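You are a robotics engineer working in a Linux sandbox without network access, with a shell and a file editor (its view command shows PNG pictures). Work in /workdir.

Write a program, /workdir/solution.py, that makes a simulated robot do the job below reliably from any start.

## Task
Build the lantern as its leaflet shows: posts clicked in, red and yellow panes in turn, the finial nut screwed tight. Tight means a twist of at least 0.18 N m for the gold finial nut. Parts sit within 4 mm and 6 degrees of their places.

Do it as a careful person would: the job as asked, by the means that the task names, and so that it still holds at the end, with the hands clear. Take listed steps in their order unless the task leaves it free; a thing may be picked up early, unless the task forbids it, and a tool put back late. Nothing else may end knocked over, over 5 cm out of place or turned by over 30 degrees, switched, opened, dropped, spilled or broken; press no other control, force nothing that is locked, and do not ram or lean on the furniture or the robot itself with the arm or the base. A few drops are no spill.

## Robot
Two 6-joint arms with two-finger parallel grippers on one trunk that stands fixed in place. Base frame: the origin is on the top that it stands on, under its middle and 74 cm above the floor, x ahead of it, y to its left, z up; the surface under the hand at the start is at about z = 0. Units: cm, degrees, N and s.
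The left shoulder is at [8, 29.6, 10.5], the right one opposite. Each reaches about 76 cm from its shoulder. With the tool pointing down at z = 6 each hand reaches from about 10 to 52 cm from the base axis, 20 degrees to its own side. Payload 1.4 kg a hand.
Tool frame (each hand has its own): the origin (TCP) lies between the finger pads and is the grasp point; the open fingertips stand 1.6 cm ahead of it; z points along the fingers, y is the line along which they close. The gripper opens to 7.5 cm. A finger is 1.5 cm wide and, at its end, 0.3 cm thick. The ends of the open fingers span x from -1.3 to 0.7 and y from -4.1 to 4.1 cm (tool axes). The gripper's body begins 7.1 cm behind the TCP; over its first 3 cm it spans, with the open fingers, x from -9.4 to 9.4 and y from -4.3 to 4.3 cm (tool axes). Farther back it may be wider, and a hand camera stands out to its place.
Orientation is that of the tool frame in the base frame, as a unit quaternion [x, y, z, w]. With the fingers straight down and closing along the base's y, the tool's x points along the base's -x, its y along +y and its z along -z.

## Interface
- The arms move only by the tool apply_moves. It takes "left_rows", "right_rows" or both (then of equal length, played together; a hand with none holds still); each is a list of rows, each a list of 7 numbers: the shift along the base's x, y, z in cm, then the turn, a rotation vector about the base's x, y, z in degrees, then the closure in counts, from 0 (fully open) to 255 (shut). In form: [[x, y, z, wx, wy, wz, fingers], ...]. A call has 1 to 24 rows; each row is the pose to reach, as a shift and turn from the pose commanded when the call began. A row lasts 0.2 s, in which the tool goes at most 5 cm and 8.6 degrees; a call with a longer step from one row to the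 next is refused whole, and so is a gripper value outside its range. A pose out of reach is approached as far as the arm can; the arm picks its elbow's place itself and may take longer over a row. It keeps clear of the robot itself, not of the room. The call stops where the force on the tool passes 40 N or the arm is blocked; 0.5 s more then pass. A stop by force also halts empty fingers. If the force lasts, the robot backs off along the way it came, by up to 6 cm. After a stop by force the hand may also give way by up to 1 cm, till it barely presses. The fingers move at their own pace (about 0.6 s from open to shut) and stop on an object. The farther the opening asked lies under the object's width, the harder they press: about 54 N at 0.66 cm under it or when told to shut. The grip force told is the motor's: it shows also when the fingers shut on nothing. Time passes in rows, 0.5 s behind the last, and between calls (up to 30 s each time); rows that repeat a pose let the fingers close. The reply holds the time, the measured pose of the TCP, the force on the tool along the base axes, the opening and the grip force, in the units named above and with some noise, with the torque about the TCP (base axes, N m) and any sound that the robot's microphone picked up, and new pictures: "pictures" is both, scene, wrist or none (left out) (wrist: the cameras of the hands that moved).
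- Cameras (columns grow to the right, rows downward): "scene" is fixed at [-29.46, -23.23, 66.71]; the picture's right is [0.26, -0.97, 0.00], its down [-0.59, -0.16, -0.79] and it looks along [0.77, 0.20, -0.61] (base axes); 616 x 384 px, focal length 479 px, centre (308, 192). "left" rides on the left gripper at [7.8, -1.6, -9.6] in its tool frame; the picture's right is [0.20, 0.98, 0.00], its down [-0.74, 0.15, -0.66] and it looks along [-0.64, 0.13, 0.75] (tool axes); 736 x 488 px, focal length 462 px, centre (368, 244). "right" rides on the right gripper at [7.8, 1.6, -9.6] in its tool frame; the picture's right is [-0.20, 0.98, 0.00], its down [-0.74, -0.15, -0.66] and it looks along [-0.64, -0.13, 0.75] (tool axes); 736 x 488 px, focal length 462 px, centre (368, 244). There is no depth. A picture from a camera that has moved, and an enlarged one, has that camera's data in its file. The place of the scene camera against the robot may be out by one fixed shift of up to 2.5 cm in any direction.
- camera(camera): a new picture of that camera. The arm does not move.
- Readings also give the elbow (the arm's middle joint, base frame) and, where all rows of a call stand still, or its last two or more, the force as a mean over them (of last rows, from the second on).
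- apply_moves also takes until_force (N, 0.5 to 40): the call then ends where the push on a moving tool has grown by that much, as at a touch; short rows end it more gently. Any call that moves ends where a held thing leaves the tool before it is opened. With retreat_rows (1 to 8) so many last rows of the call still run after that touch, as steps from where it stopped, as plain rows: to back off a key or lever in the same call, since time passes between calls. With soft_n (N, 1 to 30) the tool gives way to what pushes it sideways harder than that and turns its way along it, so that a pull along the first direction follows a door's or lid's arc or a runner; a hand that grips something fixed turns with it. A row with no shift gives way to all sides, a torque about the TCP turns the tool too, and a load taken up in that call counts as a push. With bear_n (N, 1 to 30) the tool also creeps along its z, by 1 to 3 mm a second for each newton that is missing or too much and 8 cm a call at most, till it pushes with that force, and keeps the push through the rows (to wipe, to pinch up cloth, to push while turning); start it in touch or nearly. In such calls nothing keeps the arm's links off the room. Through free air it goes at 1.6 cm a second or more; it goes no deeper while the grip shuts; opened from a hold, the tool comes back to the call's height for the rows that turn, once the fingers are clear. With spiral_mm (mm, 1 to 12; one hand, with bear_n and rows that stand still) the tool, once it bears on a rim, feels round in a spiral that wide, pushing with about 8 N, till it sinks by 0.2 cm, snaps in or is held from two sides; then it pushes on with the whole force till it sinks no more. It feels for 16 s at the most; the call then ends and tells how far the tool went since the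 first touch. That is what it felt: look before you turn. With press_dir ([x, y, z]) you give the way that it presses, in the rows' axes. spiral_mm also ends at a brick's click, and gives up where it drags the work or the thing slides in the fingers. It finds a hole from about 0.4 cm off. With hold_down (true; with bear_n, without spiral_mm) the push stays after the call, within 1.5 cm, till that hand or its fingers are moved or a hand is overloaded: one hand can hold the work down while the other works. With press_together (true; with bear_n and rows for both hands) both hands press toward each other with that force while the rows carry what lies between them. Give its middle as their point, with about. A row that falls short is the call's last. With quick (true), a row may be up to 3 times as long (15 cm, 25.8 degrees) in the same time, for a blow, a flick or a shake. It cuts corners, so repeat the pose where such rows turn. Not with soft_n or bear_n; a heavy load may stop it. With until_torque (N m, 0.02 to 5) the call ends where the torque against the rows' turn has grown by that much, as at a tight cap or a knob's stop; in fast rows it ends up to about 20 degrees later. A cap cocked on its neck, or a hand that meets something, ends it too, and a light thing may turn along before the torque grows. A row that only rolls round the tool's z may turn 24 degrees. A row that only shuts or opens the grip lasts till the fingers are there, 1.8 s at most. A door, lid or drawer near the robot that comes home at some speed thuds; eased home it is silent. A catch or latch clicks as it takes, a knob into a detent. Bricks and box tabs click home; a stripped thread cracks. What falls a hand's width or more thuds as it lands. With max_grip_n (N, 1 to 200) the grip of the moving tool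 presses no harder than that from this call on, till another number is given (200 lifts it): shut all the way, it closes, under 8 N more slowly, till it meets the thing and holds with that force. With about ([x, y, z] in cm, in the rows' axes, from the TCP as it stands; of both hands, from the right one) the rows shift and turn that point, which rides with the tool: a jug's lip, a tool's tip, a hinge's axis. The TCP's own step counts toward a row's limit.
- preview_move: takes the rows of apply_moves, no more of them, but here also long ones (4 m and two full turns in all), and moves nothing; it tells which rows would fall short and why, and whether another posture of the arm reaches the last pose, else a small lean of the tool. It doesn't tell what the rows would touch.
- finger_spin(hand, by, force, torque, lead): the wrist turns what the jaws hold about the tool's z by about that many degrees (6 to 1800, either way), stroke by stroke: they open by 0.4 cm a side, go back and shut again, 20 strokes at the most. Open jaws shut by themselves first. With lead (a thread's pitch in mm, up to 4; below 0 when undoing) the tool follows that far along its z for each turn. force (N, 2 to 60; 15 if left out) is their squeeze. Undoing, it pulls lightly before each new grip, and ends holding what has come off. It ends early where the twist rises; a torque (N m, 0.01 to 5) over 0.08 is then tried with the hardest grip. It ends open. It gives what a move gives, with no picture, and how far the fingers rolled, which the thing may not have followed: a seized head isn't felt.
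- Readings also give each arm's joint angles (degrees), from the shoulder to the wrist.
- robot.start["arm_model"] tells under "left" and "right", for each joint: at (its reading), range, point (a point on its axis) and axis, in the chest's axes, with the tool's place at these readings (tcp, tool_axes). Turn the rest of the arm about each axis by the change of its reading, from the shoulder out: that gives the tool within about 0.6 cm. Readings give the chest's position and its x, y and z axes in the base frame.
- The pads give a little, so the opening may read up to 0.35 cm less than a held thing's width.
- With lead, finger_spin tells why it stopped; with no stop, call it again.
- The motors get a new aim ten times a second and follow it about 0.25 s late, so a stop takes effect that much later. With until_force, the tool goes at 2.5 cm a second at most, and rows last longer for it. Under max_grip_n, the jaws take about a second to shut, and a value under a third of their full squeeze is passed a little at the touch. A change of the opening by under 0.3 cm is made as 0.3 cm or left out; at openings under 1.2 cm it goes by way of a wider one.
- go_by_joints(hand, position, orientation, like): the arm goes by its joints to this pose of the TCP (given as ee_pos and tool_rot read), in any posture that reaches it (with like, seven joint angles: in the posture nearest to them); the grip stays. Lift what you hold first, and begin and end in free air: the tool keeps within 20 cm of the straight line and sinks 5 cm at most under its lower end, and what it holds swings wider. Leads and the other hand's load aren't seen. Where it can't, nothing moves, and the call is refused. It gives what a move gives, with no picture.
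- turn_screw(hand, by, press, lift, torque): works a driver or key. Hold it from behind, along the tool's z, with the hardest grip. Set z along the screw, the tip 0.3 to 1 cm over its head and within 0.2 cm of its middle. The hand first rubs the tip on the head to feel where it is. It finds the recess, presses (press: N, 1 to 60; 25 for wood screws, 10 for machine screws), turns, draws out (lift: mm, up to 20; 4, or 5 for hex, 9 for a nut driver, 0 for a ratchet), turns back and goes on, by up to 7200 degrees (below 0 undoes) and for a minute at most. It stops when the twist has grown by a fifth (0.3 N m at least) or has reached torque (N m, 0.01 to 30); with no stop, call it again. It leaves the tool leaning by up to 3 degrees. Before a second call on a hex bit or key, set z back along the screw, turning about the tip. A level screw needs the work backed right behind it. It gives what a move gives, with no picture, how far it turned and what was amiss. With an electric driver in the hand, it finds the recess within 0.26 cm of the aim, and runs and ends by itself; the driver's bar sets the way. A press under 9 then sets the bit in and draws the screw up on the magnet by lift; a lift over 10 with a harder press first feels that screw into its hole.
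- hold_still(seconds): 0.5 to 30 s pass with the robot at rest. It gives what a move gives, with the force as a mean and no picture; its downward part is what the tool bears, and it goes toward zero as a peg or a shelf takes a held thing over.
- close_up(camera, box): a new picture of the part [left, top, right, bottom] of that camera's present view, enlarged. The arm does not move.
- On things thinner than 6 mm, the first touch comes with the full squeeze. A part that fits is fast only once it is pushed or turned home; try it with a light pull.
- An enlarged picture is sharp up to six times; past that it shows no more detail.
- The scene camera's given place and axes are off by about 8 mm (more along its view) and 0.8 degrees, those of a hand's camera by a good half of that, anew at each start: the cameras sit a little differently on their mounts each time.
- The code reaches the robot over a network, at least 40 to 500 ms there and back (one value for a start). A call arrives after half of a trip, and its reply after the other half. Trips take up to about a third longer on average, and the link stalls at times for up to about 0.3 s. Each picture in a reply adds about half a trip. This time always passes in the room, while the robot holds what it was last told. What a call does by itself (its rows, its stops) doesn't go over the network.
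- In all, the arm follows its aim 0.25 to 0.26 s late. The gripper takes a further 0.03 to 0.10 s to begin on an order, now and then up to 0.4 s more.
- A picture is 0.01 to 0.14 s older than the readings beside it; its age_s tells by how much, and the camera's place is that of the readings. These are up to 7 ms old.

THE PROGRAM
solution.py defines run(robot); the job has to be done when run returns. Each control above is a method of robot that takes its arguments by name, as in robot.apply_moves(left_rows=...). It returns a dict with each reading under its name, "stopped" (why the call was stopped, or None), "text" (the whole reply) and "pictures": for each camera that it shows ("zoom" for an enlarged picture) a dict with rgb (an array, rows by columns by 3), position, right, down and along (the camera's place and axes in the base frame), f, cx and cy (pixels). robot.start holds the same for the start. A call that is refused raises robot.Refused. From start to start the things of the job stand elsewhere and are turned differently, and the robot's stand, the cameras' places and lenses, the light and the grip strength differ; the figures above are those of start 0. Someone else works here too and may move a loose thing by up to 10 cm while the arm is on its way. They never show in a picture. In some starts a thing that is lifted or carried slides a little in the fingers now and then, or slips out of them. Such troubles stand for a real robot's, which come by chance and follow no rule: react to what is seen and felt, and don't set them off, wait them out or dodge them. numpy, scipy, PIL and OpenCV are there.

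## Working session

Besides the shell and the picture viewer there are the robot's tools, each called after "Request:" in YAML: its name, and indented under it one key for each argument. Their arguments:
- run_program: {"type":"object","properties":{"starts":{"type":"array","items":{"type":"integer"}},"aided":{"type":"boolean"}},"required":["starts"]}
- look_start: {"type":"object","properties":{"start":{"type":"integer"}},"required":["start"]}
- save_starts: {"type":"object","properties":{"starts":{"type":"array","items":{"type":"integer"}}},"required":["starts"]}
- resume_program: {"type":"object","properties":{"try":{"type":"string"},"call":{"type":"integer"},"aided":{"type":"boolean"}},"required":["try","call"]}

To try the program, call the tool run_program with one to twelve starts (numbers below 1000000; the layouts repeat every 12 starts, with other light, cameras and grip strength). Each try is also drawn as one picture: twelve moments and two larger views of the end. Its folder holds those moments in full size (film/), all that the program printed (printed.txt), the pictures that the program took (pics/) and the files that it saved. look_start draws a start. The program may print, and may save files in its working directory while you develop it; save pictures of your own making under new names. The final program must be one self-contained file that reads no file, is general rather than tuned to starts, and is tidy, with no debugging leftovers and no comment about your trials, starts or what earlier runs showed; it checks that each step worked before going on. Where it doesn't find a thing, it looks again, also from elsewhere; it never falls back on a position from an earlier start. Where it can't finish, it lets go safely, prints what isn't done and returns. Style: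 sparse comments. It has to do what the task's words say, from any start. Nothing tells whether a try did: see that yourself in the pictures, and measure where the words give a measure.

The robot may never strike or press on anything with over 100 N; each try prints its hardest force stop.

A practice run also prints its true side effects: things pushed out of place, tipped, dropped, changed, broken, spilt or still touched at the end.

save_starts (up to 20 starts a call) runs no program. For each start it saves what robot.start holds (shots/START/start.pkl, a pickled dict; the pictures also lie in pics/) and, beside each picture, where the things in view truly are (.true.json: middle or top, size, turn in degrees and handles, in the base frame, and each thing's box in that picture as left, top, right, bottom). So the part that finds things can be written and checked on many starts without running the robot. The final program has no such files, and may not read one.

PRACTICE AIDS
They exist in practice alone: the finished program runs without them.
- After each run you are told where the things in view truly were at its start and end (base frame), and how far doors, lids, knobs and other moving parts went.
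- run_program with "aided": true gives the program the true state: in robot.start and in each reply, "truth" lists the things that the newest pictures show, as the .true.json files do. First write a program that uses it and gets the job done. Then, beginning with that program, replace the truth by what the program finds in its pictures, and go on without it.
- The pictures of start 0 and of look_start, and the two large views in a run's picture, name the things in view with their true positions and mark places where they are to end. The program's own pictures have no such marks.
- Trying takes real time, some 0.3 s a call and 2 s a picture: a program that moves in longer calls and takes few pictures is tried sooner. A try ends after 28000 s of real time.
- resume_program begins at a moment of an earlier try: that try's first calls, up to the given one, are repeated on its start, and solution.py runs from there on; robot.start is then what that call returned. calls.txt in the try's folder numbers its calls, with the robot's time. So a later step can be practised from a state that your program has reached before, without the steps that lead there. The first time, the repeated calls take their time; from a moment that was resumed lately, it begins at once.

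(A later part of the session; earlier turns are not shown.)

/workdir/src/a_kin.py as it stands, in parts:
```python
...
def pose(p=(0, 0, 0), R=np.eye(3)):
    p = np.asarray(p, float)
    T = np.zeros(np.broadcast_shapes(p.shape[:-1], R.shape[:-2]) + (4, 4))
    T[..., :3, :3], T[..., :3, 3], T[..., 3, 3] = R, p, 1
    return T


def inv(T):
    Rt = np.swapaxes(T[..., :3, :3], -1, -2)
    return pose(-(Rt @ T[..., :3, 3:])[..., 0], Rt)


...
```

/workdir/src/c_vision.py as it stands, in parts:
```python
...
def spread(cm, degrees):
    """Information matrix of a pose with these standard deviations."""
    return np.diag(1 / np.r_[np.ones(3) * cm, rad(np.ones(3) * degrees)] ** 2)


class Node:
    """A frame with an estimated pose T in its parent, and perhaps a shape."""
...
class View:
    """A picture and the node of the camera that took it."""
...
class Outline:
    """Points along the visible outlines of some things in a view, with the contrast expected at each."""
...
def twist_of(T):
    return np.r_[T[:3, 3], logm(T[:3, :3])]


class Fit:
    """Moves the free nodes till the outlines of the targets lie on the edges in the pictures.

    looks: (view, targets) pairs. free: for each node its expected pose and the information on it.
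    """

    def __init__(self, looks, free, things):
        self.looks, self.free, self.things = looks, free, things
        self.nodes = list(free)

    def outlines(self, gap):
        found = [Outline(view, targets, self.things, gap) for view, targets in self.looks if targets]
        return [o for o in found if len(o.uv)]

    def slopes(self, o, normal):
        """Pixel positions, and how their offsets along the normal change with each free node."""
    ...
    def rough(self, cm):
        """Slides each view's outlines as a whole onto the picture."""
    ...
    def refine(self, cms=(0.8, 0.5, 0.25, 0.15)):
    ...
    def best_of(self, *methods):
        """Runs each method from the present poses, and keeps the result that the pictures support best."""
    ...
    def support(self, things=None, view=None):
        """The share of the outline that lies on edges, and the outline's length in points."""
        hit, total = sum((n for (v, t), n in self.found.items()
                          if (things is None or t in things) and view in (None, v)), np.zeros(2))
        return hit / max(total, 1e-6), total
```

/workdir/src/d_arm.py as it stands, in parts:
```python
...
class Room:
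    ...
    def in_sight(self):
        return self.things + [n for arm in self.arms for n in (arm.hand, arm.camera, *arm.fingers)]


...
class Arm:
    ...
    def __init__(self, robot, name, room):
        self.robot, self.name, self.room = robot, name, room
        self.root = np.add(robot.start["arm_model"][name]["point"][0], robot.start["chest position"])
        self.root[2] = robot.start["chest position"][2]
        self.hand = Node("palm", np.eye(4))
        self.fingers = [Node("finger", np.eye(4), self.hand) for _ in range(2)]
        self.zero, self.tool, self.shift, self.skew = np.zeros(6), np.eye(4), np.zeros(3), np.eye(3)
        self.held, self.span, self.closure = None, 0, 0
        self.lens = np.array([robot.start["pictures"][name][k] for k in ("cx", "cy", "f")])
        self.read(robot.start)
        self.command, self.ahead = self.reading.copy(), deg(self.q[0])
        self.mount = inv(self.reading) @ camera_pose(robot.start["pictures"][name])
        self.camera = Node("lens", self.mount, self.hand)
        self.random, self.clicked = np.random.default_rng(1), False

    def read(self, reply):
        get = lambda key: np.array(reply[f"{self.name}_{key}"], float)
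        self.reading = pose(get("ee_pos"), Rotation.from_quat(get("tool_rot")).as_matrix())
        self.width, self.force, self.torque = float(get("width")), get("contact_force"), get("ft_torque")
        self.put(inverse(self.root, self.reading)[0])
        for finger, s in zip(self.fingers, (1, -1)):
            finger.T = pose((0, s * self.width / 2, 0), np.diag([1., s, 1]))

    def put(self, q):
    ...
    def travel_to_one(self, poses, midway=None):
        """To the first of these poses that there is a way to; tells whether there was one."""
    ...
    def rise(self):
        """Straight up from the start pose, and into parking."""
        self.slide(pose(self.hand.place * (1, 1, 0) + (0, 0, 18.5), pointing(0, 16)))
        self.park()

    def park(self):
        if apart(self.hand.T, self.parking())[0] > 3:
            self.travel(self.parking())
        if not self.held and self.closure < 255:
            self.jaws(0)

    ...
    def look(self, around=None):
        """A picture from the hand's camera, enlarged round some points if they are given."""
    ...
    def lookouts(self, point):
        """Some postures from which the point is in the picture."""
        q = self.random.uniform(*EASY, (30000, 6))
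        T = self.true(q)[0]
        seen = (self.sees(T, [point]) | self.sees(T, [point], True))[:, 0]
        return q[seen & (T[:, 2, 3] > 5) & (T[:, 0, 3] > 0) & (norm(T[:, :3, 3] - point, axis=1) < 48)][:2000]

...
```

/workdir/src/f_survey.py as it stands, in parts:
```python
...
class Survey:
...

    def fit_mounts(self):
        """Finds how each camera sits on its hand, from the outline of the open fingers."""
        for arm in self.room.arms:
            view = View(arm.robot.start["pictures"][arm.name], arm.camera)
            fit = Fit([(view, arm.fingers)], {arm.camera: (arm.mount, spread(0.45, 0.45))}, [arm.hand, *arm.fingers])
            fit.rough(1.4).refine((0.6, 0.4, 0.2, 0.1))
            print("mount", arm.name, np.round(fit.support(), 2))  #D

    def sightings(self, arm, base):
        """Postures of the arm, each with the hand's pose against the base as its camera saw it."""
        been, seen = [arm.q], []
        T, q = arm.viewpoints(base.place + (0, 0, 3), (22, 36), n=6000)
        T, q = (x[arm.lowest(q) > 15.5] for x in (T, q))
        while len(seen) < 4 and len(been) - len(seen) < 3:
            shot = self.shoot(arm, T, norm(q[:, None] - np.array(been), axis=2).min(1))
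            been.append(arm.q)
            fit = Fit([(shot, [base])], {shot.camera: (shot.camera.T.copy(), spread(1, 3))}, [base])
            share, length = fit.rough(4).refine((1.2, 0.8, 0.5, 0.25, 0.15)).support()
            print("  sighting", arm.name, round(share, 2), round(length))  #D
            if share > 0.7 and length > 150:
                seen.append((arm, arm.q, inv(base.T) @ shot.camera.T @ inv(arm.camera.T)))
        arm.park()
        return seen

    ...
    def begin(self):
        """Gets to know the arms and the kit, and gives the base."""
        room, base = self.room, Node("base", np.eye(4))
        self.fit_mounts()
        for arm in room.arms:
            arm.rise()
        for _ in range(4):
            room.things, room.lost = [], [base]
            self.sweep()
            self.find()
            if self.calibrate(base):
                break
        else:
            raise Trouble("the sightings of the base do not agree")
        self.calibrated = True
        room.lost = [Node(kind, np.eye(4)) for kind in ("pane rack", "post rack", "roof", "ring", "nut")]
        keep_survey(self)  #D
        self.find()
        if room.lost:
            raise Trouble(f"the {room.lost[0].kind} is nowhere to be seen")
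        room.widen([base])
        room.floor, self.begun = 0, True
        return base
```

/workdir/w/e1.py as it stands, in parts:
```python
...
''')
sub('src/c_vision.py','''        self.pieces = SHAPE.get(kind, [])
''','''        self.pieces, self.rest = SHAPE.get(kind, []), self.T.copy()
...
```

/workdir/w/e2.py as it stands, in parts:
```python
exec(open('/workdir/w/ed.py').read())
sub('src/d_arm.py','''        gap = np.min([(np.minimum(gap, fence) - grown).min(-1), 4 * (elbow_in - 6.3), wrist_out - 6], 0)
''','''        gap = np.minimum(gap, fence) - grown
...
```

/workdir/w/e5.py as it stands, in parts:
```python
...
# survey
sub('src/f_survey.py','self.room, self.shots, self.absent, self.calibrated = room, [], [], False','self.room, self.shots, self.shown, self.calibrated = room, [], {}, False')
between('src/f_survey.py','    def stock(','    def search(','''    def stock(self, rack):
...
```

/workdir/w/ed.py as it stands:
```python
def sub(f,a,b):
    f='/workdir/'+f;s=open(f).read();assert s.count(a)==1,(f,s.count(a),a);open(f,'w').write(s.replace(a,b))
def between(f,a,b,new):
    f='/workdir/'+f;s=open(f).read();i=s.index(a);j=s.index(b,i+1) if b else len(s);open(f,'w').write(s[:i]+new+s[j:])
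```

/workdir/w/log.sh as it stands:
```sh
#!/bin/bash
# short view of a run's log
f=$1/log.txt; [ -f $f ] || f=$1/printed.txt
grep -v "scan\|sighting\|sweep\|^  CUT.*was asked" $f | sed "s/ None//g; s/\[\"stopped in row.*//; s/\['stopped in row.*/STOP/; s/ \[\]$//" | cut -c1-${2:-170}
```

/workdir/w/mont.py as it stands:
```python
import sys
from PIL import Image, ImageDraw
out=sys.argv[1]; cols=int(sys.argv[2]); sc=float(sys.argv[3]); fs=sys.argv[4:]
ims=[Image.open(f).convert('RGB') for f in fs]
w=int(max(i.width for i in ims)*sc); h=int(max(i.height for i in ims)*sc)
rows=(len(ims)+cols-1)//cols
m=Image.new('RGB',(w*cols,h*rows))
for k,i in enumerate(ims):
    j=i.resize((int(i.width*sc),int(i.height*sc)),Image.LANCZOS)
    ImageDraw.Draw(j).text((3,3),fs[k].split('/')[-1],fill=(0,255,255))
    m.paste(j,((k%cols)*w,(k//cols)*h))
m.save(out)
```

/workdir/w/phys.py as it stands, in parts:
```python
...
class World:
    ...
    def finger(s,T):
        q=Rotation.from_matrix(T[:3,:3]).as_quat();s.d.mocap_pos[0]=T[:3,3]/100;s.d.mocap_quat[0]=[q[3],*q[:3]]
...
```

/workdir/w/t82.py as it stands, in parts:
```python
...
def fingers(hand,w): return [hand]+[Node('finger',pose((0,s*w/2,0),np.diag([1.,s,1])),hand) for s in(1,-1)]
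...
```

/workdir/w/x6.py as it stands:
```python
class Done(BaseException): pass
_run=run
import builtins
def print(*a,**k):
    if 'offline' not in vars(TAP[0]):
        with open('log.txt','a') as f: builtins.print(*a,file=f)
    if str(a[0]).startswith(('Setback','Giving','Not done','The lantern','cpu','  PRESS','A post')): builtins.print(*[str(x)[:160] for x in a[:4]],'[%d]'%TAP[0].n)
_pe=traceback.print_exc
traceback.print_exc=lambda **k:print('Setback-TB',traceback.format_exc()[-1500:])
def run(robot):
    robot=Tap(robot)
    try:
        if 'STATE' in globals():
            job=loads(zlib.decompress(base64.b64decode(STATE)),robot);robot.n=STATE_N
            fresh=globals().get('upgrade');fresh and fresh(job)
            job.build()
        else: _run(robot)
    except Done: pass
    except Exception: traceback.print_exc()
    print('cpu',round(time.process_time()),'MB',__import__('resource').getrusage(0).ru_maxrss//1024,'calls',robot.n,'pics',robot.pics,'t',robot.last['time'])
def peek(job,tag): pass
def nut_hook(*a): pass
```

```bash
cd /workdir && cp -r src w/src_bak18 && python3 - <<'EOF'
import sys
sys.path.insert(0,'w')
from ed import *
sub('src/d_arm.py','''        self.fingers = [Node("finger", np.eye(4), self.hand) for _ in range(2)]
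''','')
sub('src/d_arm.py','''        for finger, s in zip(self.fingers, (1, -1)):
            finger.T = pose((0, s * self.width / 2, 0), np.diag([1., s, 1]))
''','''
    def shape(self, width):
        """The hand and its fingers at this opening."""
        return [self.hand] + [Node("finger", pose((0, s * width / 2, 0), np.diag([1., s, 1])), self.hand) for s in (1, -1)]
''')
sub('src/d_arm.py','for n in (arm.hand, arm.camera, *arm.fingers)]','for n in (arm.camera, *arm.shape(arm.width))]')
between('src/f_survey.py','    def fit_mounts(self):','    def sightings(','''    def fit_mount(self, arm):
        """Finds how the camera sits on its hand, from the outlines of the open and the shut fingers."""
        start, free = arm.robot.start, {arm.camera: (arm.mount, spread([0.4, 0.4, 0.7], 0.45))}
        looks = [(View(start["pictures"][arm.name], arm.camera), arm.shape(start[f"{arm.name}_width"]))]
        fit = Fit(looks, free)

        def led_by(look):
            return lambda: Fit([look], free).rough(1.6).refine((0.8, 0.6, 0.4)) and fit.refine((0.4, 0.2, 0.1))

        for _ in range(4):
            looks.append((arm.look(), arm.shape(arm.width)))
            arm.camera.T = arm.mount
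            fit.best_of(*map(led_by, looks))
            print("mount", arm.name, np.round([fit.support(view=v)[0] for v, _ in looks], 2), twist_of(inv(arm.mount) @ arm.camera.T)[:3])  #D
            if fit.support(view=looks[-1][0])[0] > 0.6:
                break
            arm.travel_to_one(self.lookouts(arm)[0])
        arm.park()

''')
sub('src/f_survey.py','''        self.fit_mounts()
        for arm in room.arms:
            arm.rise()
''','''        for arm in room.arms:
            arm.rise()
        for arm in room.arms:
            self.fit_mount(arm)
''')
sub('src/c_vision.py','''    looks: (view, targets) pairs. free: for each node its expected pose and the information on it.
    """

    def __init__(self, looks, free, things):''','''    looks: (view, targets) pairs. free: for each node its expected pose and the information on it.
    things: all that may hide the targets or lie behind them.
    """

    def __init__(self, looks, free, things=None):''')
sub('src/c_vision.py','Outline(view, targets, self.things, gap)','Outline(view, targets, self.things or targets, gap)')
EOF
grep -n "\.fingers" src/*.py w/aid.py w/dev.py w/x6.py | cut -c1-200; sed -n '/def fit_mount/,/def sightings/p' src/f_survey.py | tail -8; grep -n "def travel_to_one" -A22 src/d_arm.py; cat src/h_run.py; grep -n "def parking" -A6 src/d_arm.py
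```

```text
            fit.best_of(*map(led_by, looks))
            print("mount", arm.name, np.round([fit.support(view=v)[0] for v, _ in looks], 2), twist_of(inv(arm.mount) @ arm.camera.T)[:3])  #D
            if fit.support(view=looks[-1][0])[0] > 0.6:
                break
            arm.travel_to_one(self.lookouts(arm)[0])
        arm.park()

    def sightings(self, arm, base):
331:    def travel_to_one(self, poses, midway=None):
332-        """To the first of these poses that there is a way to; tells whether there was one."""
333-        for _ in range(3):
334-            if not len(poses):
335-                break
336-            try:
337-                path = self.route(self.solve(poses[0])[0])
338-            except Trouble:
339-                poses = poses[norm(poses[:, :3, 3] - poses[0, :3, 3], axis=1) > 8]
340-            else:
341-                self.travel(poses[0], midway, path)
342-                return True
343-        return False
344-
345-    def parking(self):
346-        return pose(self.root * (1, 1, 0) + rz(self.ahead) @ (21, 0, 33), pointing(self.ahead, 45))
347-
348-    def rise(self):
349-        """Straight up from the start pose, and into parking."""
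350-        self.slide(pose(self.hand.place * (1, 1, 0) + (0, 0, 18.5), pointing(0, 16)))
351-        self.park()
352-
353-    def park(self):


def run(robot):
    job = Job(robot)
    try:
        job.build()
    except (Trouble, ValueError, robot.Refused) as trouble:
        print("Giving up:", trouble)
    job.leave()
    left = [seat.kind for seat in job.open_seats()] if job.steps else ["the whole lantern"]
    print("Not done: " + ", ".join(left) if left else "The lantern is built.")
345:    def parking(self):
346-        return pose(self.root * (1, 1, 0) + rz(self.ahead) @ (21, 0, 33), pointing(self.ahead, 45))
347-
348-    def rise(self):
349-        """Straight up from the start pose, and into parking."""
350-        self.slide(pose(self.hand.place * (1, 1, 0) + (0, 0, 18.5), pointing(0, 16)))
351-        self.park()
```

```bash
cd /workdir && w/log.sh runs/056_start358 220 | grep -n "Setback\|^mount\|^RED" | head; w/log.sh runs/056_start358 220 | awk '/^RED/{n++} {l[NR]=$0} /does not go in/{for(i=NR-42;i<=NR;i++)print l[i]; exit}' | grep -v miss
```

```text
1:mount left [  0.86 204.4 ]
2:mount right [  0.74 211.66]
122:RED  [18.  -8.5  1.1] 9.6 right lean 10.0 10.0
136:RED DETOUR [ 38.  -26.9   0.5] 7.2 right lean 30.0 30.0
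199:Setback: the red does not go in
208:RED DETOUR [34.  4.  0.] -2.4 left lean 10.0 10.0
219:RED DETOUR [ 38.3 -26.8   0.5] 0.4 right lean 30.0 60.0
221:Setback: the red is not seen where it was
236:RED DETOUR [ 52.8 -28.    0.5] 1.2 right lean 30.0 60.0
244:Setback: the fingers did not get the red
  [417] fix pane rack: 1.00:23/0.81:89 all 0.94:262 | 0.99:154/0.78:55 all 0.92:405 | 0.99:77/0.79:74 all 0.92:377 palm(0.8,0.1) palm(0.5,0.0) red(0.1,0.2) pane rack(0.2,0.0)
  [424] creep 0.7 at [0.24 0.06 1.45] right lag [3.5 0.2 6.5] F [1.8 0.3 4.8] tq [-0.04  0.15  0.01] w 5.04
  [429] fix pane rack: 0.97:25/0.94:89 all 0.97:263 | 1.00:153/0.64:57 all 0.91:404 | 0.99:76/0.55:74 all 0.87:376 palm(3.3,0.3) palm(1.4,0.1) red(1.2,1.2) pane rack(1.1,0.1)
  [437] creep 0.7 at [ 0.27 -0.06  1.45] right lag [ 2.9 -0.3  6.5] F [ 1.5 -0.5  4.8] tq [-0.08  0.19  0.03] w 5.04
  [442] fix pane rack: 1.00:20/0.80:87 all 0.93:260 | 0.99:152/0.68:58 all 0.91:406 | 0.97:77/0.75:75 all 0.91:382 palm(1.5,0.1) palm(0.1,0.1) red(7.4,5.3) pane rack(0.8,0.1)
  [447] fix pane rack: 1.00:16/0.76:86 all 0.92:264 | 0.99:154/0.79:57 all 0.92:406 | 0.99:77/0.77:77 all 0.91:381 palm(1.1,0.2) palm(0.4,0.0) red(1.2,0.4) pane rack(0.3,0.0)
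  [454] creep 0.7 at [0.18 0.05 1.49] right lag [ 2.6 -0.2  6.8] F [1.9 0.2 3.8] tq [-0.04  0.11  0.05] w 5.04
  [460] fix pane rack: 1.00:17/0.82:83 all 0.94:258 | 0.99:153/0.92:58 all 0.94:409 | 0.97:78/0.88:75 all 0.93:382 palm(0.7,0.2) palm(0.2,0.2) red(2.9,5.1) pane rack(0.3,0.0)
  [465] fix pane rack: 1.00:13/0.74:84 all 0.92:259 | 0.98:153/0.73:56 all 0.91:405 | 0.97:77/0.70:76 all 0.90:382 palm(0.7,0.2) palm(0.2,0.1) red(0.4,1.1) pane rack(0.4,0.1)
  [473] creep 0.7 at [ 0.14 -0.06  1.52] right lag [ 1.9 -1.1  6. ] F [-0.9  0.1  4.6] tq [-0.01  0.17  0.01] w 5.04
  [478] fix pane rack: 1.00:12/0.78:79 all 0.93:252 | 0.99:152/0.78:58 all 0.92:405 | 0.97:77/0.74:76 all 0.90:377 palm(0.6,0.2) palm(0.2,0.1) red(3.8,3.1) pane rack(0.2,0.1)
  [483] fix pane rack: 1.00:9/0.72:85 all 0.91:253 | 0.99:154/0.89:60 all 0.94:410 | 0.98:78/0.90:78 all 0.94:383 palm(1.4,0.3) palm(0.2,0.2) red(1.0,3.0) pane rack(0.7,0.2)
  [488] fix pane rack: 1.00:10/0.72:83 all 0.91:252 | 0.99:153/0.75:59 all 0.92:408 | 0.98:77/0.71:77 all 0.90:385 palm(0.5,0.3) palm(0.5,0.1) red(0.0,1.3) pane rack(0.3,0.1)
  [499] creep 0.7 at [ 0.31 -0.02  1.52] right lag [ 2.7 -0.8  6.7] F [1.7 0.3 5.4] tq [-0.05  0.16  0.04] w 5.04
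  [505] fix pane rack: 1.00:9/0.43:82 all 0.81:253 | 0.98:155/0.80:58 all 0.92:408 | 0.95:79/0.88:75 all 0.93:383 palm(0.7,0.3) palm(1.4,0.1) red(2.6,4.7) pane rack(0.4,0.3)
  [510] fix pane rack: 1.00:6/0.69:88 all 0.89:254 | 0.98:153/0.75:59 all 0.91:408 | 0.96:78/0.70:76 all 0.89:386 palm(1.4,0.5) palm(1.4,0.3) red(2.7,1.7) pane rack(0.3,0.3)
  [514] fix pane rack: 1.00:5/0.65:82 all 0.88:246 | 0.98:153/0.75:59 all 0.91:408 | 0.96:78/0.74:77 all 0.90:386 palm(1.0,0.1) palm(0.3,0.1) red(0.4,1.2) pane rack(0.4,0.0)
  [519] fix pane rack: 1.00:6/0.61:75 all 0.88:241 | 0.98:154/0.76:58 all 0.91:407 | 0.97:78/0.74:76 all 0.91:381 palm(0.9,0.2) palm(0.4,0.0) red(0.5,1.2) pane rack(0.3,0.0)
  [527] creep 0.7 at [0.13 0.07 1.56] right lag [0.7 0.4 5.3] F [-0.6 -0.2  3.3] tq [-0.05  0.14  0.  ] w 5.04
  [532] fix pane rack: 1.00:6/0.64:74 all 0.89:236 | 0.99:152/0.78:57 all 0.92:405 | 0.98:77/0.75:75 all 0.91:382 palm(1.2,0.2) palm(0.4,0.1) red(2.3,2.0) pane rack(0.2,0.1)
  [536] fix pane rack: 1.00:1/0.66:73 all 0.88:229 | 0.99:153/0.78:59 all 0.92:408 | 0.99:77/0.75:76 all 0.91:380 palm(1.5,0.3) palm(0.4,0.0) red(0.1,0.8) pane rack(0.2,0.0)
  [541] creep 0.7 at [0.13 0.07 1.65] right lag [2.3 1.2 7.3] F [2.4 1.2 3.4] tq [-0.08  0.11  0.06] w 5.04
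  [546] fix pane rack: 0.67:2/0.70:82 all 0.89:238 | 0.98:153/0.88:57 all 0.93:403 | 0.96:77/0.89:78 all 0.93:379 palm(1.3,0.4) palm(0.6,0.3) red(2.7,3.8) pane rack(0.7,0.2)
  [551] fix pane rack: 1.00:3/0.64:74 all 0.88:234 | 0.98:153/0.76:58 all 0.92:407 | 0.97:78/0.73:76 all 0.90:382 palm(0.6,0.4) palm(0.6,0.2) red(1.0,1.2) pane rack(0.4,0.2)
  [559] creep 0.7 at [ 0.04 -0.03  1.58] right lag [0.9 0.2 6. ] F [0.3 1.1 3.9] tq [-0.03  0.12  0.06] w 5.04
Setback: the red does not go in
```

```bash
cd /workdir && w/log.sh runs/056_start358 200 | sed -n '120,152p;199,290p' | grep -v "miss\|review"
```

```text
  confirm post [  0.91 121.52] 0.1 0.1
CHECKPOINT 299 t=463
RED  [18.  -8.5  1.1] 9.6 right lean 10.0 10.0
  [303] fix pane rack: 0.98:50 all 0.98:212 palm(2.7,0.2) pane rack(0.2,0.1)
  [306] fix pane rack: 1.00:54 all 0.98:250 palm(1.1,0.1) pane rack(0.4,0.2)
  [309] closed right lag [-0.8 -0.5  1. ] F [-0.6  0.   0. ] tq [ 0.03  0.04 -0.02] w 0.34
  [312] glance base: 0.98:133/0.96:77 all 0.97:362 palm(4.1,0.4) red(0.7,0.3) base(0.4,0.1)
  watch 405 12.8 [[46.  3. 34.]] [-22.  37.  60.  73. -64. -99.]
  [316] fix base: 0.89:222/0.95:74 all 0.91:580 | 0.98:223/1.00:31 all 0.93:487 palm(3.8,0.6) palm(9.9,0.7) red(1.3,0.4) base(0.3,0.0)
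  [322] fix base: 0.89:248/0.92:48 all 0.93:598 | 0.99:199/1.00:20 all 0.90:438 | 0.96:305/1.00:82 all 0.94:872 palm(0.4,0.2) palm(0.8,0.2) red(0.5,0.3) base(0.3,0.0)
  [330] creep 0.7 at [-0.05  0.03  0.69] right lag [-0.1 -1.3  1.5] F [1.4 1.4 1.1] tq [-0.06  0.03  0.  ] w 0.34
  [331] lower -0.1 at [0.02 0.   0.06] right lag [-0.  -1.3  2.5] F [2.  2.7 6.9] tq [ 0.15 -0.03 -0.06] w 0.34
  [335] fix base: 0.88:235 all 0.91:563 | 0.93:200 all 0.90:435 palm(1.4,0.2) palm(0.5,0.1) base(0.3,0.1)
  confirm red [ 0.94 68.59] 0.09 0.3
CHECKPOINT 335 t=506
RED DETOUR [ 38.  -26.9   0.5] 7.2 right lean 30.0 30.0
  [340] fix pane rack: 1.00:29 all 1.00:205 palm(4.7,0.8) pane rack(0.5,0.1)
  [343] fix pane rack: 1.00:29 all 1.00:272 palm(0.6,0.1) pane rack(0.2,0.0)
  [345] closed right lag [-1.1  0.1  0.4] F [-4.5 -0.2  0.1] tq [ 0.   -0.04 -0.03] w 5.04
  watch 616 13.7 [[38. 11. 20.]] [-40.  10.  87.  37. -20.  46.]
  [351] fix pane rack: 0.97:28/0.99:124 all 0.98:282 | 1.00:142/0.98:60 all 0.99:397 palm(1.6,1.0) palm(6.8,0.8) red(1.7,0.4) pane rack(0.4,0.0)
  [357] fix pane rack: 0.97:25/1.00:126 all 0.99:302 | 1.00:154/0.84:56 all 0.96:406 | 1.00:78/0.96:75 all 0.99:377 palm(1.1,0.3) palm(0.3,0.1) red(0.3,0.4) pane rack(0.5,0.1)
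  [367] creep 0.7 at [ 0.49 -0.    1.38] right lag [ 5.3 -0.9  6.7] F [ 1.3 -1.   7.5] tq [0.13 0.07 0.03] w 5.04
  [373] fix pane rack: 1.00:24/0.99:119 all 0.99:290 | 0.99:154/0.78:55 all 0.92:407 | 0.99:79/0.80:69 all 0.92:375 palm(2.0,0.2) palm(0.7,0.1) red(10.3,7.8) pane rack(0.7,0.0)
  [378] fix pane rack: 0.92:29/1.00:106 all 0.99:245 | 1.00:154/0.76:59 all 0.92:413 | 1.00:79/0.80:78 all 0.92:382 palm(0.5,0.4) palm(0.5,0.1) red(0.3,1.0) pane rack(0.3,0.1)
  [388] creep 0.7 at [0.38 0.01 1.41] right lag [ 5.  -0.1  6.8] F [2.1 0.2 5.8] tq [0.02 0.12 0.07] w 5.04
  [393] fix pane rack: 1.00:30/0.78:100 all 0.91:257 | 0.99:154/0.81:57 all 0.92:407 | 0.98:78/0.78:73 all 0.91:378 palm(1.7,0.0) palm(0.6,0.0) red(4.6,6.3) pane rack(0.6,0.1)
  [398] fix pane rack: 1.00:25/0.81:95 all 0.93:265 | 1.00:154/0.80:59 all 0.92:410 | 0.98:78/0.79:75 all 0.91:383 palm(0.7,0.2) palm(0.4,0.1) red(0.2,0.2) pane rack(0.2,0.1)
Setback: the red does not go in
CHECKPOINT 585 t=741
  [588] lower -0.1 at [0.05 0.18 0.01] right lag [-0.1  0.3  2.3] F [-0.8  0.6  4.2] tq [-0.2   0.03  0.  ] w 5.04
CHECKPOINT 590 t=752
RED DETOUR [34.  4.  0.] -2.4 left lean 10.0 10.0
  [596] fix red: 0.63:152 all 0.63:152 palm(6.2,0.3) red(5.8,6.2)
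  [599] fix red: 0.61:131 all 0.61:131 palm(1.3,0.1) red(1.1,0.0)
  [603] touch [-0.02 -0.03  0.38] left lag [ 0.7 -0.1  1.6] F [-1.  -0.4  1. ] tq [ 0.05  0.03 -0.01] w 6.77
  [604] touch [-0.02 -0.01  0.22] left lag [ 0.4 -0.2  1.5] F [ 1.2 -0.7  1. ] tq [ 0.01  0.02 -0.03] w 6.77
  [605] touch [ 0.02 -0.02  0.07] left lag [ 0.5 -0.4  1.5] F [0.1 0.6 0.8] tq [0.03 0.02 0.02] w 6.77
  [606] touch [ 0.07  0.03 -0.01] left lag [ 1.3 -0.1  2.1] F [-1.  -1.5  7.6] tq [ 0.12 -0.14  0.01] w 6.77
  [607] touch [ 0.03  0.04 -0.03] left lag [1.6 0.3 3.4] F [ 1.5 -2.  13.2] tq [ 0.18  0.37 -0.01] w 6.77
  [608] closed left lag [1.5 0.3 3.3] F [-1.4  3.1 13. ] tq [ 0.05 -0.06  0.02] w 5.02
  [612] lower -0.1 at [ 0.03  0.01 -0.19] left lag [-1.3  0.5  2.4] F [-0.2  0.2  1.7] tq [0.04 0.04 0.03] w 5.02
CHECKPOINT 614 t=806
RED DETOUR [ 38.3 -26.8   0.5] 0.4 right lean 30.0 60.0
  [619] glance red: 0.42:82 all 0.42:82 palm(5.2,0.1) red(0.4,0.1)
Setback: the red is not seen where it was
  seat red [ 52.79 -28.01   0.47] 0.0
  seat red [ 37.83 -26.92   0.5 ] 0.0
  seat red [ 26.24 -15.4    1.07] 0.01971059488901882
  seat red [28.08 -4.72  1.05] 0.06673698925789047
  print [59.03 75.  ] [ 0.76 64.  ]
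  print [ 1.16 60.  ] [56.54 75.  ]
FOUND red [35.8  3.4  0.2] tilt 90 head 157
CHECKPOINT 641 t=894
RED DETOUR [ 52.8 -28.    0.5] 1.2 right lean 30.0 60.0
  [644] glance red: 1.00:156 all 1.00:156 palm(4.0,0.3) red(3.1,0.0)
  [646] fix red: 1.00:74 all 1.00:74 palm(3.9,0.1) red(2.4,0.1)
  [649] fix red: 1.00:102 all 1.00:102 palm(1.1,0.1) red(1.0,0.4)
  [654] touch [-0.07  0.1   0.5 ] right lag [-4.4  5.5  6.6] F [-7.4 -2.9 17.7] tq [1.75 1.25 1.01] w 6.72
  [655] touch [-0.05  0.09  0.43] right lag [-5.   6.4  7.4] F [-8.5 -1.7 20.8] tq [1.89 1.43 1.09] w 6.72
  [656] touch [-0.05  0.08  0.43] right lag [-5.4  7.2  8.8] F [-9.3 -3.  22.2] tq [2.16 1.53 1.21] w 6.72
  [658] closed right lag [2.8 2.2 4. ] F [-2.9 -5.9  2.2] tq [ 0.05 -0.07  0.06] w 3.94
Setback: the fingers did not get the red
  seat red [ 52.86 -27.91   0.45] 0.0
  seat red [ 37.9  -26.85   0.49] 0.0
  seat red [ 26.33 -15.38   1.05] 0.0
  seat red [28.15 -4.69  1.03] 0.049147674547499666
  print [ 82.65 100.  ] [ 5.58 74.  ]
  print [ 1.67 75.  ] [ 83.88 100.  ]
FOUND red [37.5  4.6  0.2] tilt 90 head 157
CHECKPOINT 684 t=995
RED DETOUR [34.  4.  0.] -0.6 left lean 10.0 10.0
  [687] glance red: 1.00:31 all 1.00:31 palm(4.7,0.2) red(1.6,0.4)
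  [689] fix red: 1.00:157 all 1.00:157 palm(4.6,1.4) red(1.6,0.3)
  [692] fix red: 1.00:132 all 1.00:132 palm(0.7,0.1) red(0.7,0.1)
  [695] touch [0.03 0.02 0.26] left lag [0.3 1.7 0.5] F [-2.4  2.1  1.5] tq [0.06 0.02 0.  ] w 6.82
  [696] touch [-0.06  0.    0.15] left lag [-0.4  1.7  0.9] F [ 2.  -1.9  1.2] tq [ 0.01  0.03 -0.05] w 6.82
  [697] touch [ 0.02 -0.01  0.01] left lag [-0.2  1.6  1. ] F [-1.3  1.8  0.7] tq [ 0.03  0.03 -0.03] w 6.82
  [698] touch [-0.   -0.01 -0.04] left lag [-0.3  1.4  2. ] F [ 3.  -3.   6.4] tq [ 0.29 -0.03  0.04] w 6.79
  [699] touch [-0.03 -0.05 -0.09] left lag [-0.7  0.9  3. ] F [ 2.5 -1.1  9. ] tq [-0.12  0.16 -0.11] w 6.79
  [700] touch [ 0.02  0.02 -0.11] left lag [-0.4  1.1  4.3] F [0.4 0.2 9.2] tq [ 0.    0.09 -0.07] w 6.79
  [701] closed left lag [-0.2  1.4  4.3] F [ 0.6 -1.2 11.4] tq [ 0.05  0.11 -0.05] w 5.02
  [705] lower -0.1 at [-0.13  0.02  0.09] left lag [-1.9 -1.1  6.2] F [ 0.7 -1.4 11.7] tq [ 0.3  -0.01  0.  ] w 5.02
CHECKPOINT 707 t=1043
RED DETOUR [ 37.9 -26.8   0.5] 0.5 right lean 30.0 60.0
  [712] glance red: 1.00:102 all 1.00:102 palm(6.8,0.2) red(4.1,0.6)
  [714] fix red: 1.00:72 all 1.00:72 palm(4.1,0.1) red(2.4,0.4)
  [717] fix red: 1.00:102 all 1.00:102 palm(0.9,0.1) red(0.9,0.4)
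  [722] touch [-0.07 -0.07  0.52] right lag [-2.9 -1.1  3.9] F [-4.6 -7.3  7.8] tq [0.77 0.52 0.58] w 6.79
  [723] touch [-0.06 -0.07  0.51] right lag [-3.5 -1.8  5.4] F [-4.8 -7.2 10.1] tq [0.96 0.71 0.68] w 6.77
  [724] touch [-0.06 -0.09  0.46] right lag [-4.1 -2.7  6.4] F [-5.  -3.4 12.8] tq [1.25 0.84 0.81] w 6.77
  [726] closed right lag [-1.8 -0.2  0.6] F [0.8 1.5 1. ] tq [-0.05  0.13  0.04] w 5.02
  watch 596 14.3 [[41.  4. 26.]] [-52.  -1. 112.  15. -12. 111.]
  [733] fix pane rack: 0.00:0/1.00:101 all 0.98:208 | 1.00:50/0.91:32 all 0.90:156 palm(3.3,1.3) palm(3.4,0.8) red(2.0,1.1) pane rack(0.4,0.1)
  [739] fix pane rack: 1.00:8/0.98:99 all 0.97:225 | 0.98:48/0.77:30 all 0.87:152 | 0.98:135/0.96:179 all 0.98:399 palm(0.3,0.2) palm(0.6,0.2) red(0.5,0.3) pane rack(0.2,0.1)
  [752] creep 0.7 at [ 0.02 -0.03  0.74] right lag [-1.2 -0.1  1.4] F [-0.7 -0.2 -0.4] tq [ 0.    0.08 -0.04] w 5.02
  [753] lower -0.1 at [0.04 0.04 0.02] right lag [-0.9  0.2  2.1] F [-1.3 -0.8  1.6] tq [-0.03  0.11  0.02] w 5.02
  [757] fix pane rack: 1.00:11 all 0.95:218 | 1.00:49 all 0.96:164 palm(2.4,0.3) palm(1.0,0.1) pane rack(0.4,0.1)
  confirm red [  0.95 102.7 ] 0.21 3.3
CHECKPOINT 757 t=1122
RED DETOUR [ 26.3 -15.4   1.1] -1.1 right lean 15.0 15.0
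  [761] fix pane rack: 1.00:62 all 0.98:185 palm(2.7,1.2) pane rack(0.2,0.3)
```

```bash
cd /workdir && for d in runs/04[5-7]_start* runs/05[26]_start*; do awk -v d=$d '/^CHECKPOINT/{if(h&&h~/^(RED|YELLOW|POST) DETOUR/)print d,h,"tries",n,"w",w; h="";n=0} /^(RED|YELLOW|POST|RING|NUT|ROOF)/{h=$0} /(creep|lower) 0\.[67]/{n++;w=$(NF-1)}' $d/log.txt; done | cut -c6-150; python3 w/t76.py runs/056_start358 357 378; cat w/t76.py | head -12
```

```text
045_start324 RED DETOUR [54.4 11.6  0.5] 5.2 left lean 55.0 55.0 tries 1 w 0.32
045_start327 RED DETOUR [ 35.4 -26.3   0.5] 4.3 right lean 20.0 20.0 tries 1 w 5.04
045_start327 YELLOW DETOUR [ 35.3 -26.2   0.5] 5.7 right lean 30.0 30.0 tries 1 w 5.05
045_start331 RED DETOUR [ 36.1 -25.7   0.5] 7.9 right lean 30.0 30.0 tries 1 w 5.02
045_start331 YELLOW DETOUR [ 36.  -25.8   0.5] 6.7 right lean 40.0 40.0 tries 1 w 5.05
045_start332 YELLOW DETOUR [ 23.3 -10.9   1. ] -5.3 right lean 30.0 30.0 tries 1 w 0.34
046_start334 RED DETOUR [ 38.  -26.8   0.5] 7.3 right lean 30.0 30.0 tries 1 w 5.03
046_start334 RED DETOUR [ 38.1 -26.7   0.5] 1.6 right lean 15.0 15.0 tries 1 w 5.03
046_start334 YELLOW DETOUR [ 37.4 -35.2   0.5] 6.8 right lean 15.0 15.0 tries 1 w 5.03
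046_start334 YELLOW DETOUR [ 38.  -26.6   0.5] 5.7 right lean 35.0 35.0 tries 1 w 5.03
046_start335 RED DETOUR [52.6 10.   0.5] 3.2 right lean 60.0 60.0 tries 3 w 0.33
046_start335 YELLOW DETOUR [52.3  2.5  0.5] 2.4 right lean 45.0 45.0 tries 3 w 0.33
046_start336 RED DETOUR [54.4 11.3  0.5] 5.1 left lean 55.0 55.0 tries 1 w 0.32
046_start337 RED DETOUR [ 29.8 -30.7   0.5] 5.6 right lean 25.0 25.0 tries 2 w 5.04
046_start337 YELLOW DETOUR [ 37.1 -32.1   0.5] 5.7 right lean 35.0 35.0 tries 1 w 5.04
046_start338 YELLOW DETOUR [32.  8.  0.] -4.4 right lean 20.0 10.0 tries 0 w 0.33
046_start338 YELLOW DETOUR [ 40.7 -30.    0.5] 2.2 right lean 35.0 55.0 tries 5 w 5.05
046_start338 YELLOW DETOUR [ 33.2 -28.9   0.5] 6.0 right lean 35.0 35.0 tries 2 w 5.05
046_start339 RED DETOUR [ 35.3 -26.1   0.5] 4.2 right lean 20.0 20.0 tries 1 w 5.04
046_start339 YELLOW DETOUR [ 35.3 -26.2   0.5] 7.7 right lean 10.0 10.0 tries 1 w 5.04
046_start339 YELLOW DETOUR [ 35.3 -26.2   0.5] 5.2 right lean 35.0 35.0 tries 1 w 5.04
047_start343 RED DETOUR [ 36.1 -25.8   0.5] 7.8 right lean 30.0 30.0 tries 5 w 5.04
047_start343 RED DETOUR [ 16. -14.   0.] -3.0 right lean 9.0 10.0 tries 0 w 5.04
047_start343 RED DETOUR [ 41.9 -35.6   0.5] 1.2 right lean 30.0 60.0 tries 9 w 5.04
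047_start343 YELLOW DETOUR [ 36.1 -25.7   0.5] 6.9 right lean 40.0 40.0 tries 1 w 5.04
047_start344 YELLOW DETOUR [ 23.2 -10.7   1.1] 4.5 right lean 15.0 15.0 tries 1 w 0.33
047_start345 YELLOW DETOUR [ 32.7 -27.5   0.5] 5.3 right lean 35.0 35.0 tries 1 w 5.04
047_start346 RED DETOUR [ 37.8 -26.4   0.5] 7.2 right lean 30.0 30.0 tries 2 w 5.05
047_start346 RED DETOUR [34.  4.  0.] -2.9 left lean 5.0 5.0 tries 0 w 0.33
047_start346 RED DETOUR [ 52.9 -27.5   0.5] 0.6 right lean 30.0 60.0 tries 2 w 5.0
047_start346 RED DETOUR [ 37.9 -26.4   0.5] 9.0 right lean 45.0 45.0 tries 9 w 5.08
047_start346 RED DETOUR [34.  4.  0.] -2.6 right lean 5.0 5.0 tries 0 w 5.08
047_start346 RED DETOUR [ 38.  -26.4   0.5] 0.1 right lean 30.0 60.0 tries 1 w 5.03
047_start346 RED DETOUR [ 26.2 -15.1   1.1] 0.8 right lean 6.0 5.0 tries 1 w 0.33
047_start346 RED DETOUR [ 38.  -26.4   0.5] 5.1 right lean 15.0 15.0 tries 1 w 5.05
047_start346 YELLOW DETOUR [ 38.  -26.4   0.5] 7.2 right lean 15.0 15.0 tries 1 w 5.05
047_start346 YELLOW DETOUR [ 38.  -26.4   0.5] 5.9 right lean 35.0 35.0 tries 2 w 5.05
047_start347 RED DETOUR [52.6 10.   0.5] 3.8 left lean 45.0 45.0 tries 2 w 0.32
047_start348 RED DETOUR [54.4 11.6  0.5] 5.3 left lean 55.0 55.0 tries 1 w 0.32
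047_start349 RED DETOUR [ 29.7 -30.9   0.5] 6.4 right lean 25.0 25.0 tries 1 w 5.05
047_start349 YELLOW DETOUR [19.3 -6.4  1.1] 5.4 right lean 20.0 20.0 tries 1 w 0.3
047_start349 YELLOW DETOUR [ 37.  -32.3   0.5] 6.3 right lean 35.0 35.0 tries 1 w 5.05
052_start350 YELLOW DETOUR [ 33.1 -28.7   0.5] 6.4 right lean 35.0 35.0 tries 1 w 5.03
052_start351 RED DETOUR [ 35.3 -26.3   0.5] 7.1 right lean 20.0 20.0 tries 1 w 5.05
052_start351 YELLOW DETOUR [ 34.9 -34.8   0.5] 3.6 right lean 30.0 30.0 tries 1 w 5.1
052_start355 RED DETOUR [ 36.  -25.8   0.5] 7.9 right lean 30.0 30.0 tries 1 w 5.02
052_start355 YELLOW DETOUR [ 35.9 -25.8   0.5] 7.0 right lean 40.0 40.0 tries 1 w 5.05
052_start356 YELLOW DETOUR [ 23.2 -10.7   1.1] -5.7 right lean 15.0 15.0 tries 1 w 0.32
052_start357 YELLOW DETOUR [ 32.8 -27.5   0.5] 5.1 right lean 35.0 35.0 tries 1 w 5.03
056_start358 RED DETOUR [ 38.  -26.9   0.5] 7.2 right lean 30.0 30.0 tries 11 w 5.04
056_start358 RED DETOUR [34.  4.  0.] -2.4 left lean 10.0 10.0 tries 0 w 5.04
056_start358 RED DETOUR [ 38.3 -26.8   0.5] 0.4 right lean 30.0 60.0 tries 0 w 5.04
056_start358 RED DETOUR [ 52.8 -28.    0.5] 1.2 right lean 30.0 60.0 tries 0 w 5.04
056_start358 RED DETOUR [34.  4.  0.] -0.6 left lean 10.0 10.0 tries 0 w 5.04
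056_start358 RED DETOUR [ 37.9 -26.8   0.5] 0.5 right lean 30.0 60.0 tries 1 w 5.02
056_start358 RED DETOUR [ 26.3 -15.4   1.1] -1.1 right lean 15.0 15.0 tries 1 w 0.34
056_start358 RED DETOUR [ 37.9 -26.8   0.5] 5.4 right lean 15.0 15.0 tries 1 w 5.04
056_start358 YELLOW DETOUR [ 38.  -26.8   0.5] 7.1 right lean 15.0 15.0 tries 1 w 5.04
056_start358 YELLOW DETOUR [ 37.4 -35.4   0.5] 7.3 right lean 6.0 10.0 tries 1 w 5.04
056_start358 YELLOW DETOUR [ 38.  -26.8   0.5] 7.0 right lean 5.0 10.0 tries 1 w 5.04
056_start358 YELLOW DETOUR [ 38.1 -26.8   0.5] 6.2 right lean 35.0 35.0 tries 1 w 5.04
056_start359 RED DETOUR [52.7 10.2  0.5] 4.3 left lean 45.0 45.0 tries 1 w 0.32
056_start360 RED DETOUR [54.3 11.7  0.5] 5.2 left lean 55.0 55.0 tries 1 w 0.32
056_start361 RED DETOUR [ 29.7 -30.9   0.5] 6.6 right lean 25.0 25.0 tries 2 w 5.04
056_start361 YELLOW DETOUR [ 37.  -32.2   0.5] 6.4 right lean 35.0 35.0 tries 1 w 5.04
056_start362 YELLOW DETOUR [ 33.  -29.    0.5] 6.2 right lean 35.0 35.0 tries 1 w 5.04
056_start363 RED DETOUR [ 35.4 -26.1   0.5] 4.4 right lean 20.0 20.0 tries 1 w 5.04
056_start363 YELLOW DETOUR [ 35.3 -26.2   0.5] 7.7 right lean 10.0 10.0 tries 1 w 5.04
056_start363 YELLOW DETOUR [ 35.3 -26.1   0.5] 5.5 right lean 30.0 30.0 tries 1 w 5.04
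056_start364 RED DETOUR [34.  4.  0.] -13.9 right lean 0.0 10.0 tries 0 w 0.32
056_start364 RED DETOUR [32.  4.  0.] -8.4 right lean 5.0 15.0 tries 0 w 0.32
056_start364 RED DETOUR [32.  4.  0.] -11.0 right lean 10.0 0.0 tries 0 w 0.32
357 [-0.21  0.14  0.24] [  0.2  -0.9 179.8]
378 [0.09 0.08 0.35] [   0.3    0.1 -178.7]
import sys
sys.path.insert(0,'w')
exec(open('w/lib.py').read())
run=sys.argv[1];tiles=[]
for n in map(int,sys.argv[2:]):
    fit,_=loadfit(run,n);fit.refine([0.5,0.25,0.15])
    v=fit.looks[1][0];rack=[t for t in fit.looks[1][1] if t.kind=='pane rack'][0];held=[t for t in fit.looks[1][1] if t.parent is not None and t.parent.kind=='palm'][0]
    slots=[pose((x,y,2)) for x in(-4.3,4.3) for y in(-7.5,0,7.5)]
    S=min(slots,key=lambda T:norm((rack.world()@T)[:3,3]-held.place))
    loc=inv(rack.world()@S)@held.world();print(n,loc[:3,3].round(2),deg(logm(loc[:3,:3])).round(1))
    r=np.array([(-2.64,-.255,0),(2.64,-.255,0),(2.64,.255,0),(-2.64,.255,0)]);f=np.array([(-2.53,-.195,0),(2.53,-.195,0),(2.53,.195,0),(-2.53,.195,0)])
    a=v.project(apply(rack.world()@S,r))[0];b=v.project(apply(held.world(),f))[0];c=a.mean(0).astype(int);k=7
```

View /tmp/m.png

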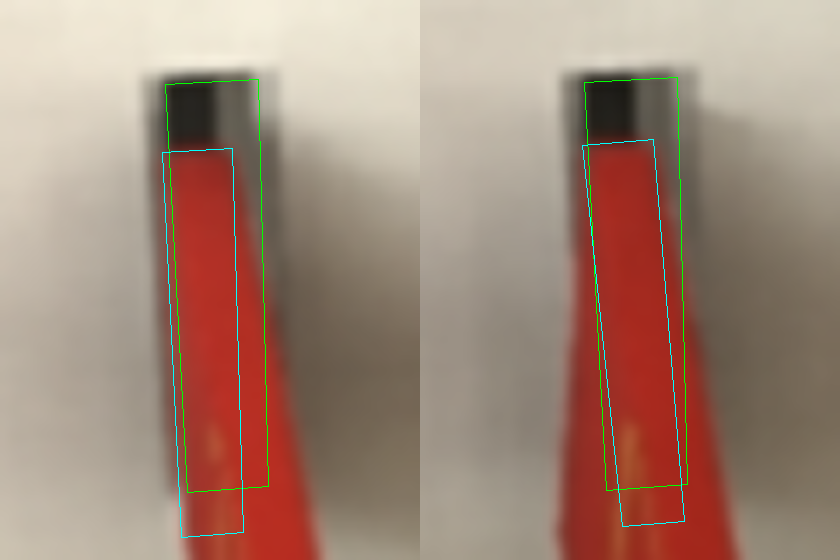

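```bash
cd /workdir && python3 w/mont.py /tmp/m.png 3 0.9 runs/056_start358/f0357_[012]_fix_pane_rack.jpg runs/056_start358/f0378_[012]_fix_pane_rack.jpg; grep -n "def rack_seats" -A14 src/e_plan.py; sed -n '/^class Seat/,/^def rack_seats/p' src/e_plan.py | head -70
```

```text
97:def rack_seats(rack):
98-    if rack.kind == "post rack":
99-        return [Seat("post", rack, pose((x, y, 0.8)), [(0, 0, 3.2), (0, 0, 1.6)], 1.2) for x in (-3.5, 3.5) for y in (-7, 0, 7)]
100-    return [Seat("red", rack, pose((x, y, 0.5)), [(0, 0, 3.5), (0, 0, 1.9)], 1.5) for x in (-4.3, 4.3) for y in (-7.5, 0, 7.5)]
101-
102-
103-class Planner:
104-    """Chooses arm and grasp, and where no single grasp will do, a place to set the part down in between."""
105-
106-    def __init__(self, room, part):
107-        self.room, self.part = room, part
108-        self.holds = [hold for hold in HOLDS[part.kind] if hold.use != "fallen" or part.parent is None]
109-
110-    def ease(self, arm, hold, T, moves):
111-        """For tool poses T that hold the part, how easy it is to come, hold and leave; -inf where it can't."""
class Seat:
    """A place for a part, on a holder or on the table.

    way: shifts from there on the way in. mouth: how much higher the part rests if it misses.
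    poses: the part's allowed poses in the seat's frame. settled: the pose that it takes once let go.
    turns: angles through which the hand has to turn the part there.
    """

    def __init__(self, kind, holder, T, way, mouth=0, poses=None, settled=None, turns=()):
        self.kind, self.holder, self.node = kind, holder, Node(None, T, holder)
        self.way, self.mouth, self.settled, self.turns = np.array(way, float), mouth, settled, turns
        self.part, self.loose = None, False
        self.poses = alike(kind) if poses is None else poses

    def takes(self, part):
        """Whether the seat is empty and made for such a part; a rack's slots take panes of either colour."""
        return not self.part and (part.kind == self.kind or part.kind == "yellow" and self.holder.kind == "pane rack")

    def twin(self):
        """The same place, as a stopover."""
        return Seat(self.kind, self.holder, self.node.T, self.way, self.mouth)

    def shifts(self):
        return self.way @ self.holder.world()[:3, :3].T if self.holder else self.way

    def moves(self):
        return [*pose(self.shifts()), *(orbit(np.eye(4), self.node.place, a) for a in self.turns)]


def lantern_seats(base, arms):
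    """The places of the parts, in the order of the leaflet. Slots near a shoulder come first, as they may need a stopover."""
    seats = [Seat("ring", base, pose((0, 0, DECK)), [(0, 0, 13.5), (0, 0, 12.2)], ROD_TOP - DECK)]
    seats += [Seat("post", base, pose(R=rz(a)) @ pose((CIRCLE, 0, 1.4)), [(0, 0, 3.2), (0, 0, 1.6)], 1.2)
              for a in range(0, 360, 60)]
    for kind, first in (("red", 30), ("yellow", 90)):
        slots = [Seat(kind, base, pose(R=rz(a)) @ pose((APOTHEM, 0, 1.1), rz(90)),
                      [rz(a) @ (2.6, 0, 2.5), (0, 0, 2.3), (0, 0, 1.9)], 1.5) for a in range(first, 360, 120)]
        seats += sorted(slots, key=lambda slot: min(norm(slot.node.place - arm.root) for arm in arms))
    return seats + [Seat("roof", base, pose((0, 0, ROOF_SEAT)), [(0, 0, 6.2), (0, 0, 4.6)], 3.65),
                    Seat("nut", base, pose((0, 0, ROD_TOP - 0.3)), [(0, 0, 2.2), (0, 0, 0.9)], 0.3,
                         turns=(30, -30, -FIRST_TURN))]


def rack_seats(rack):
```

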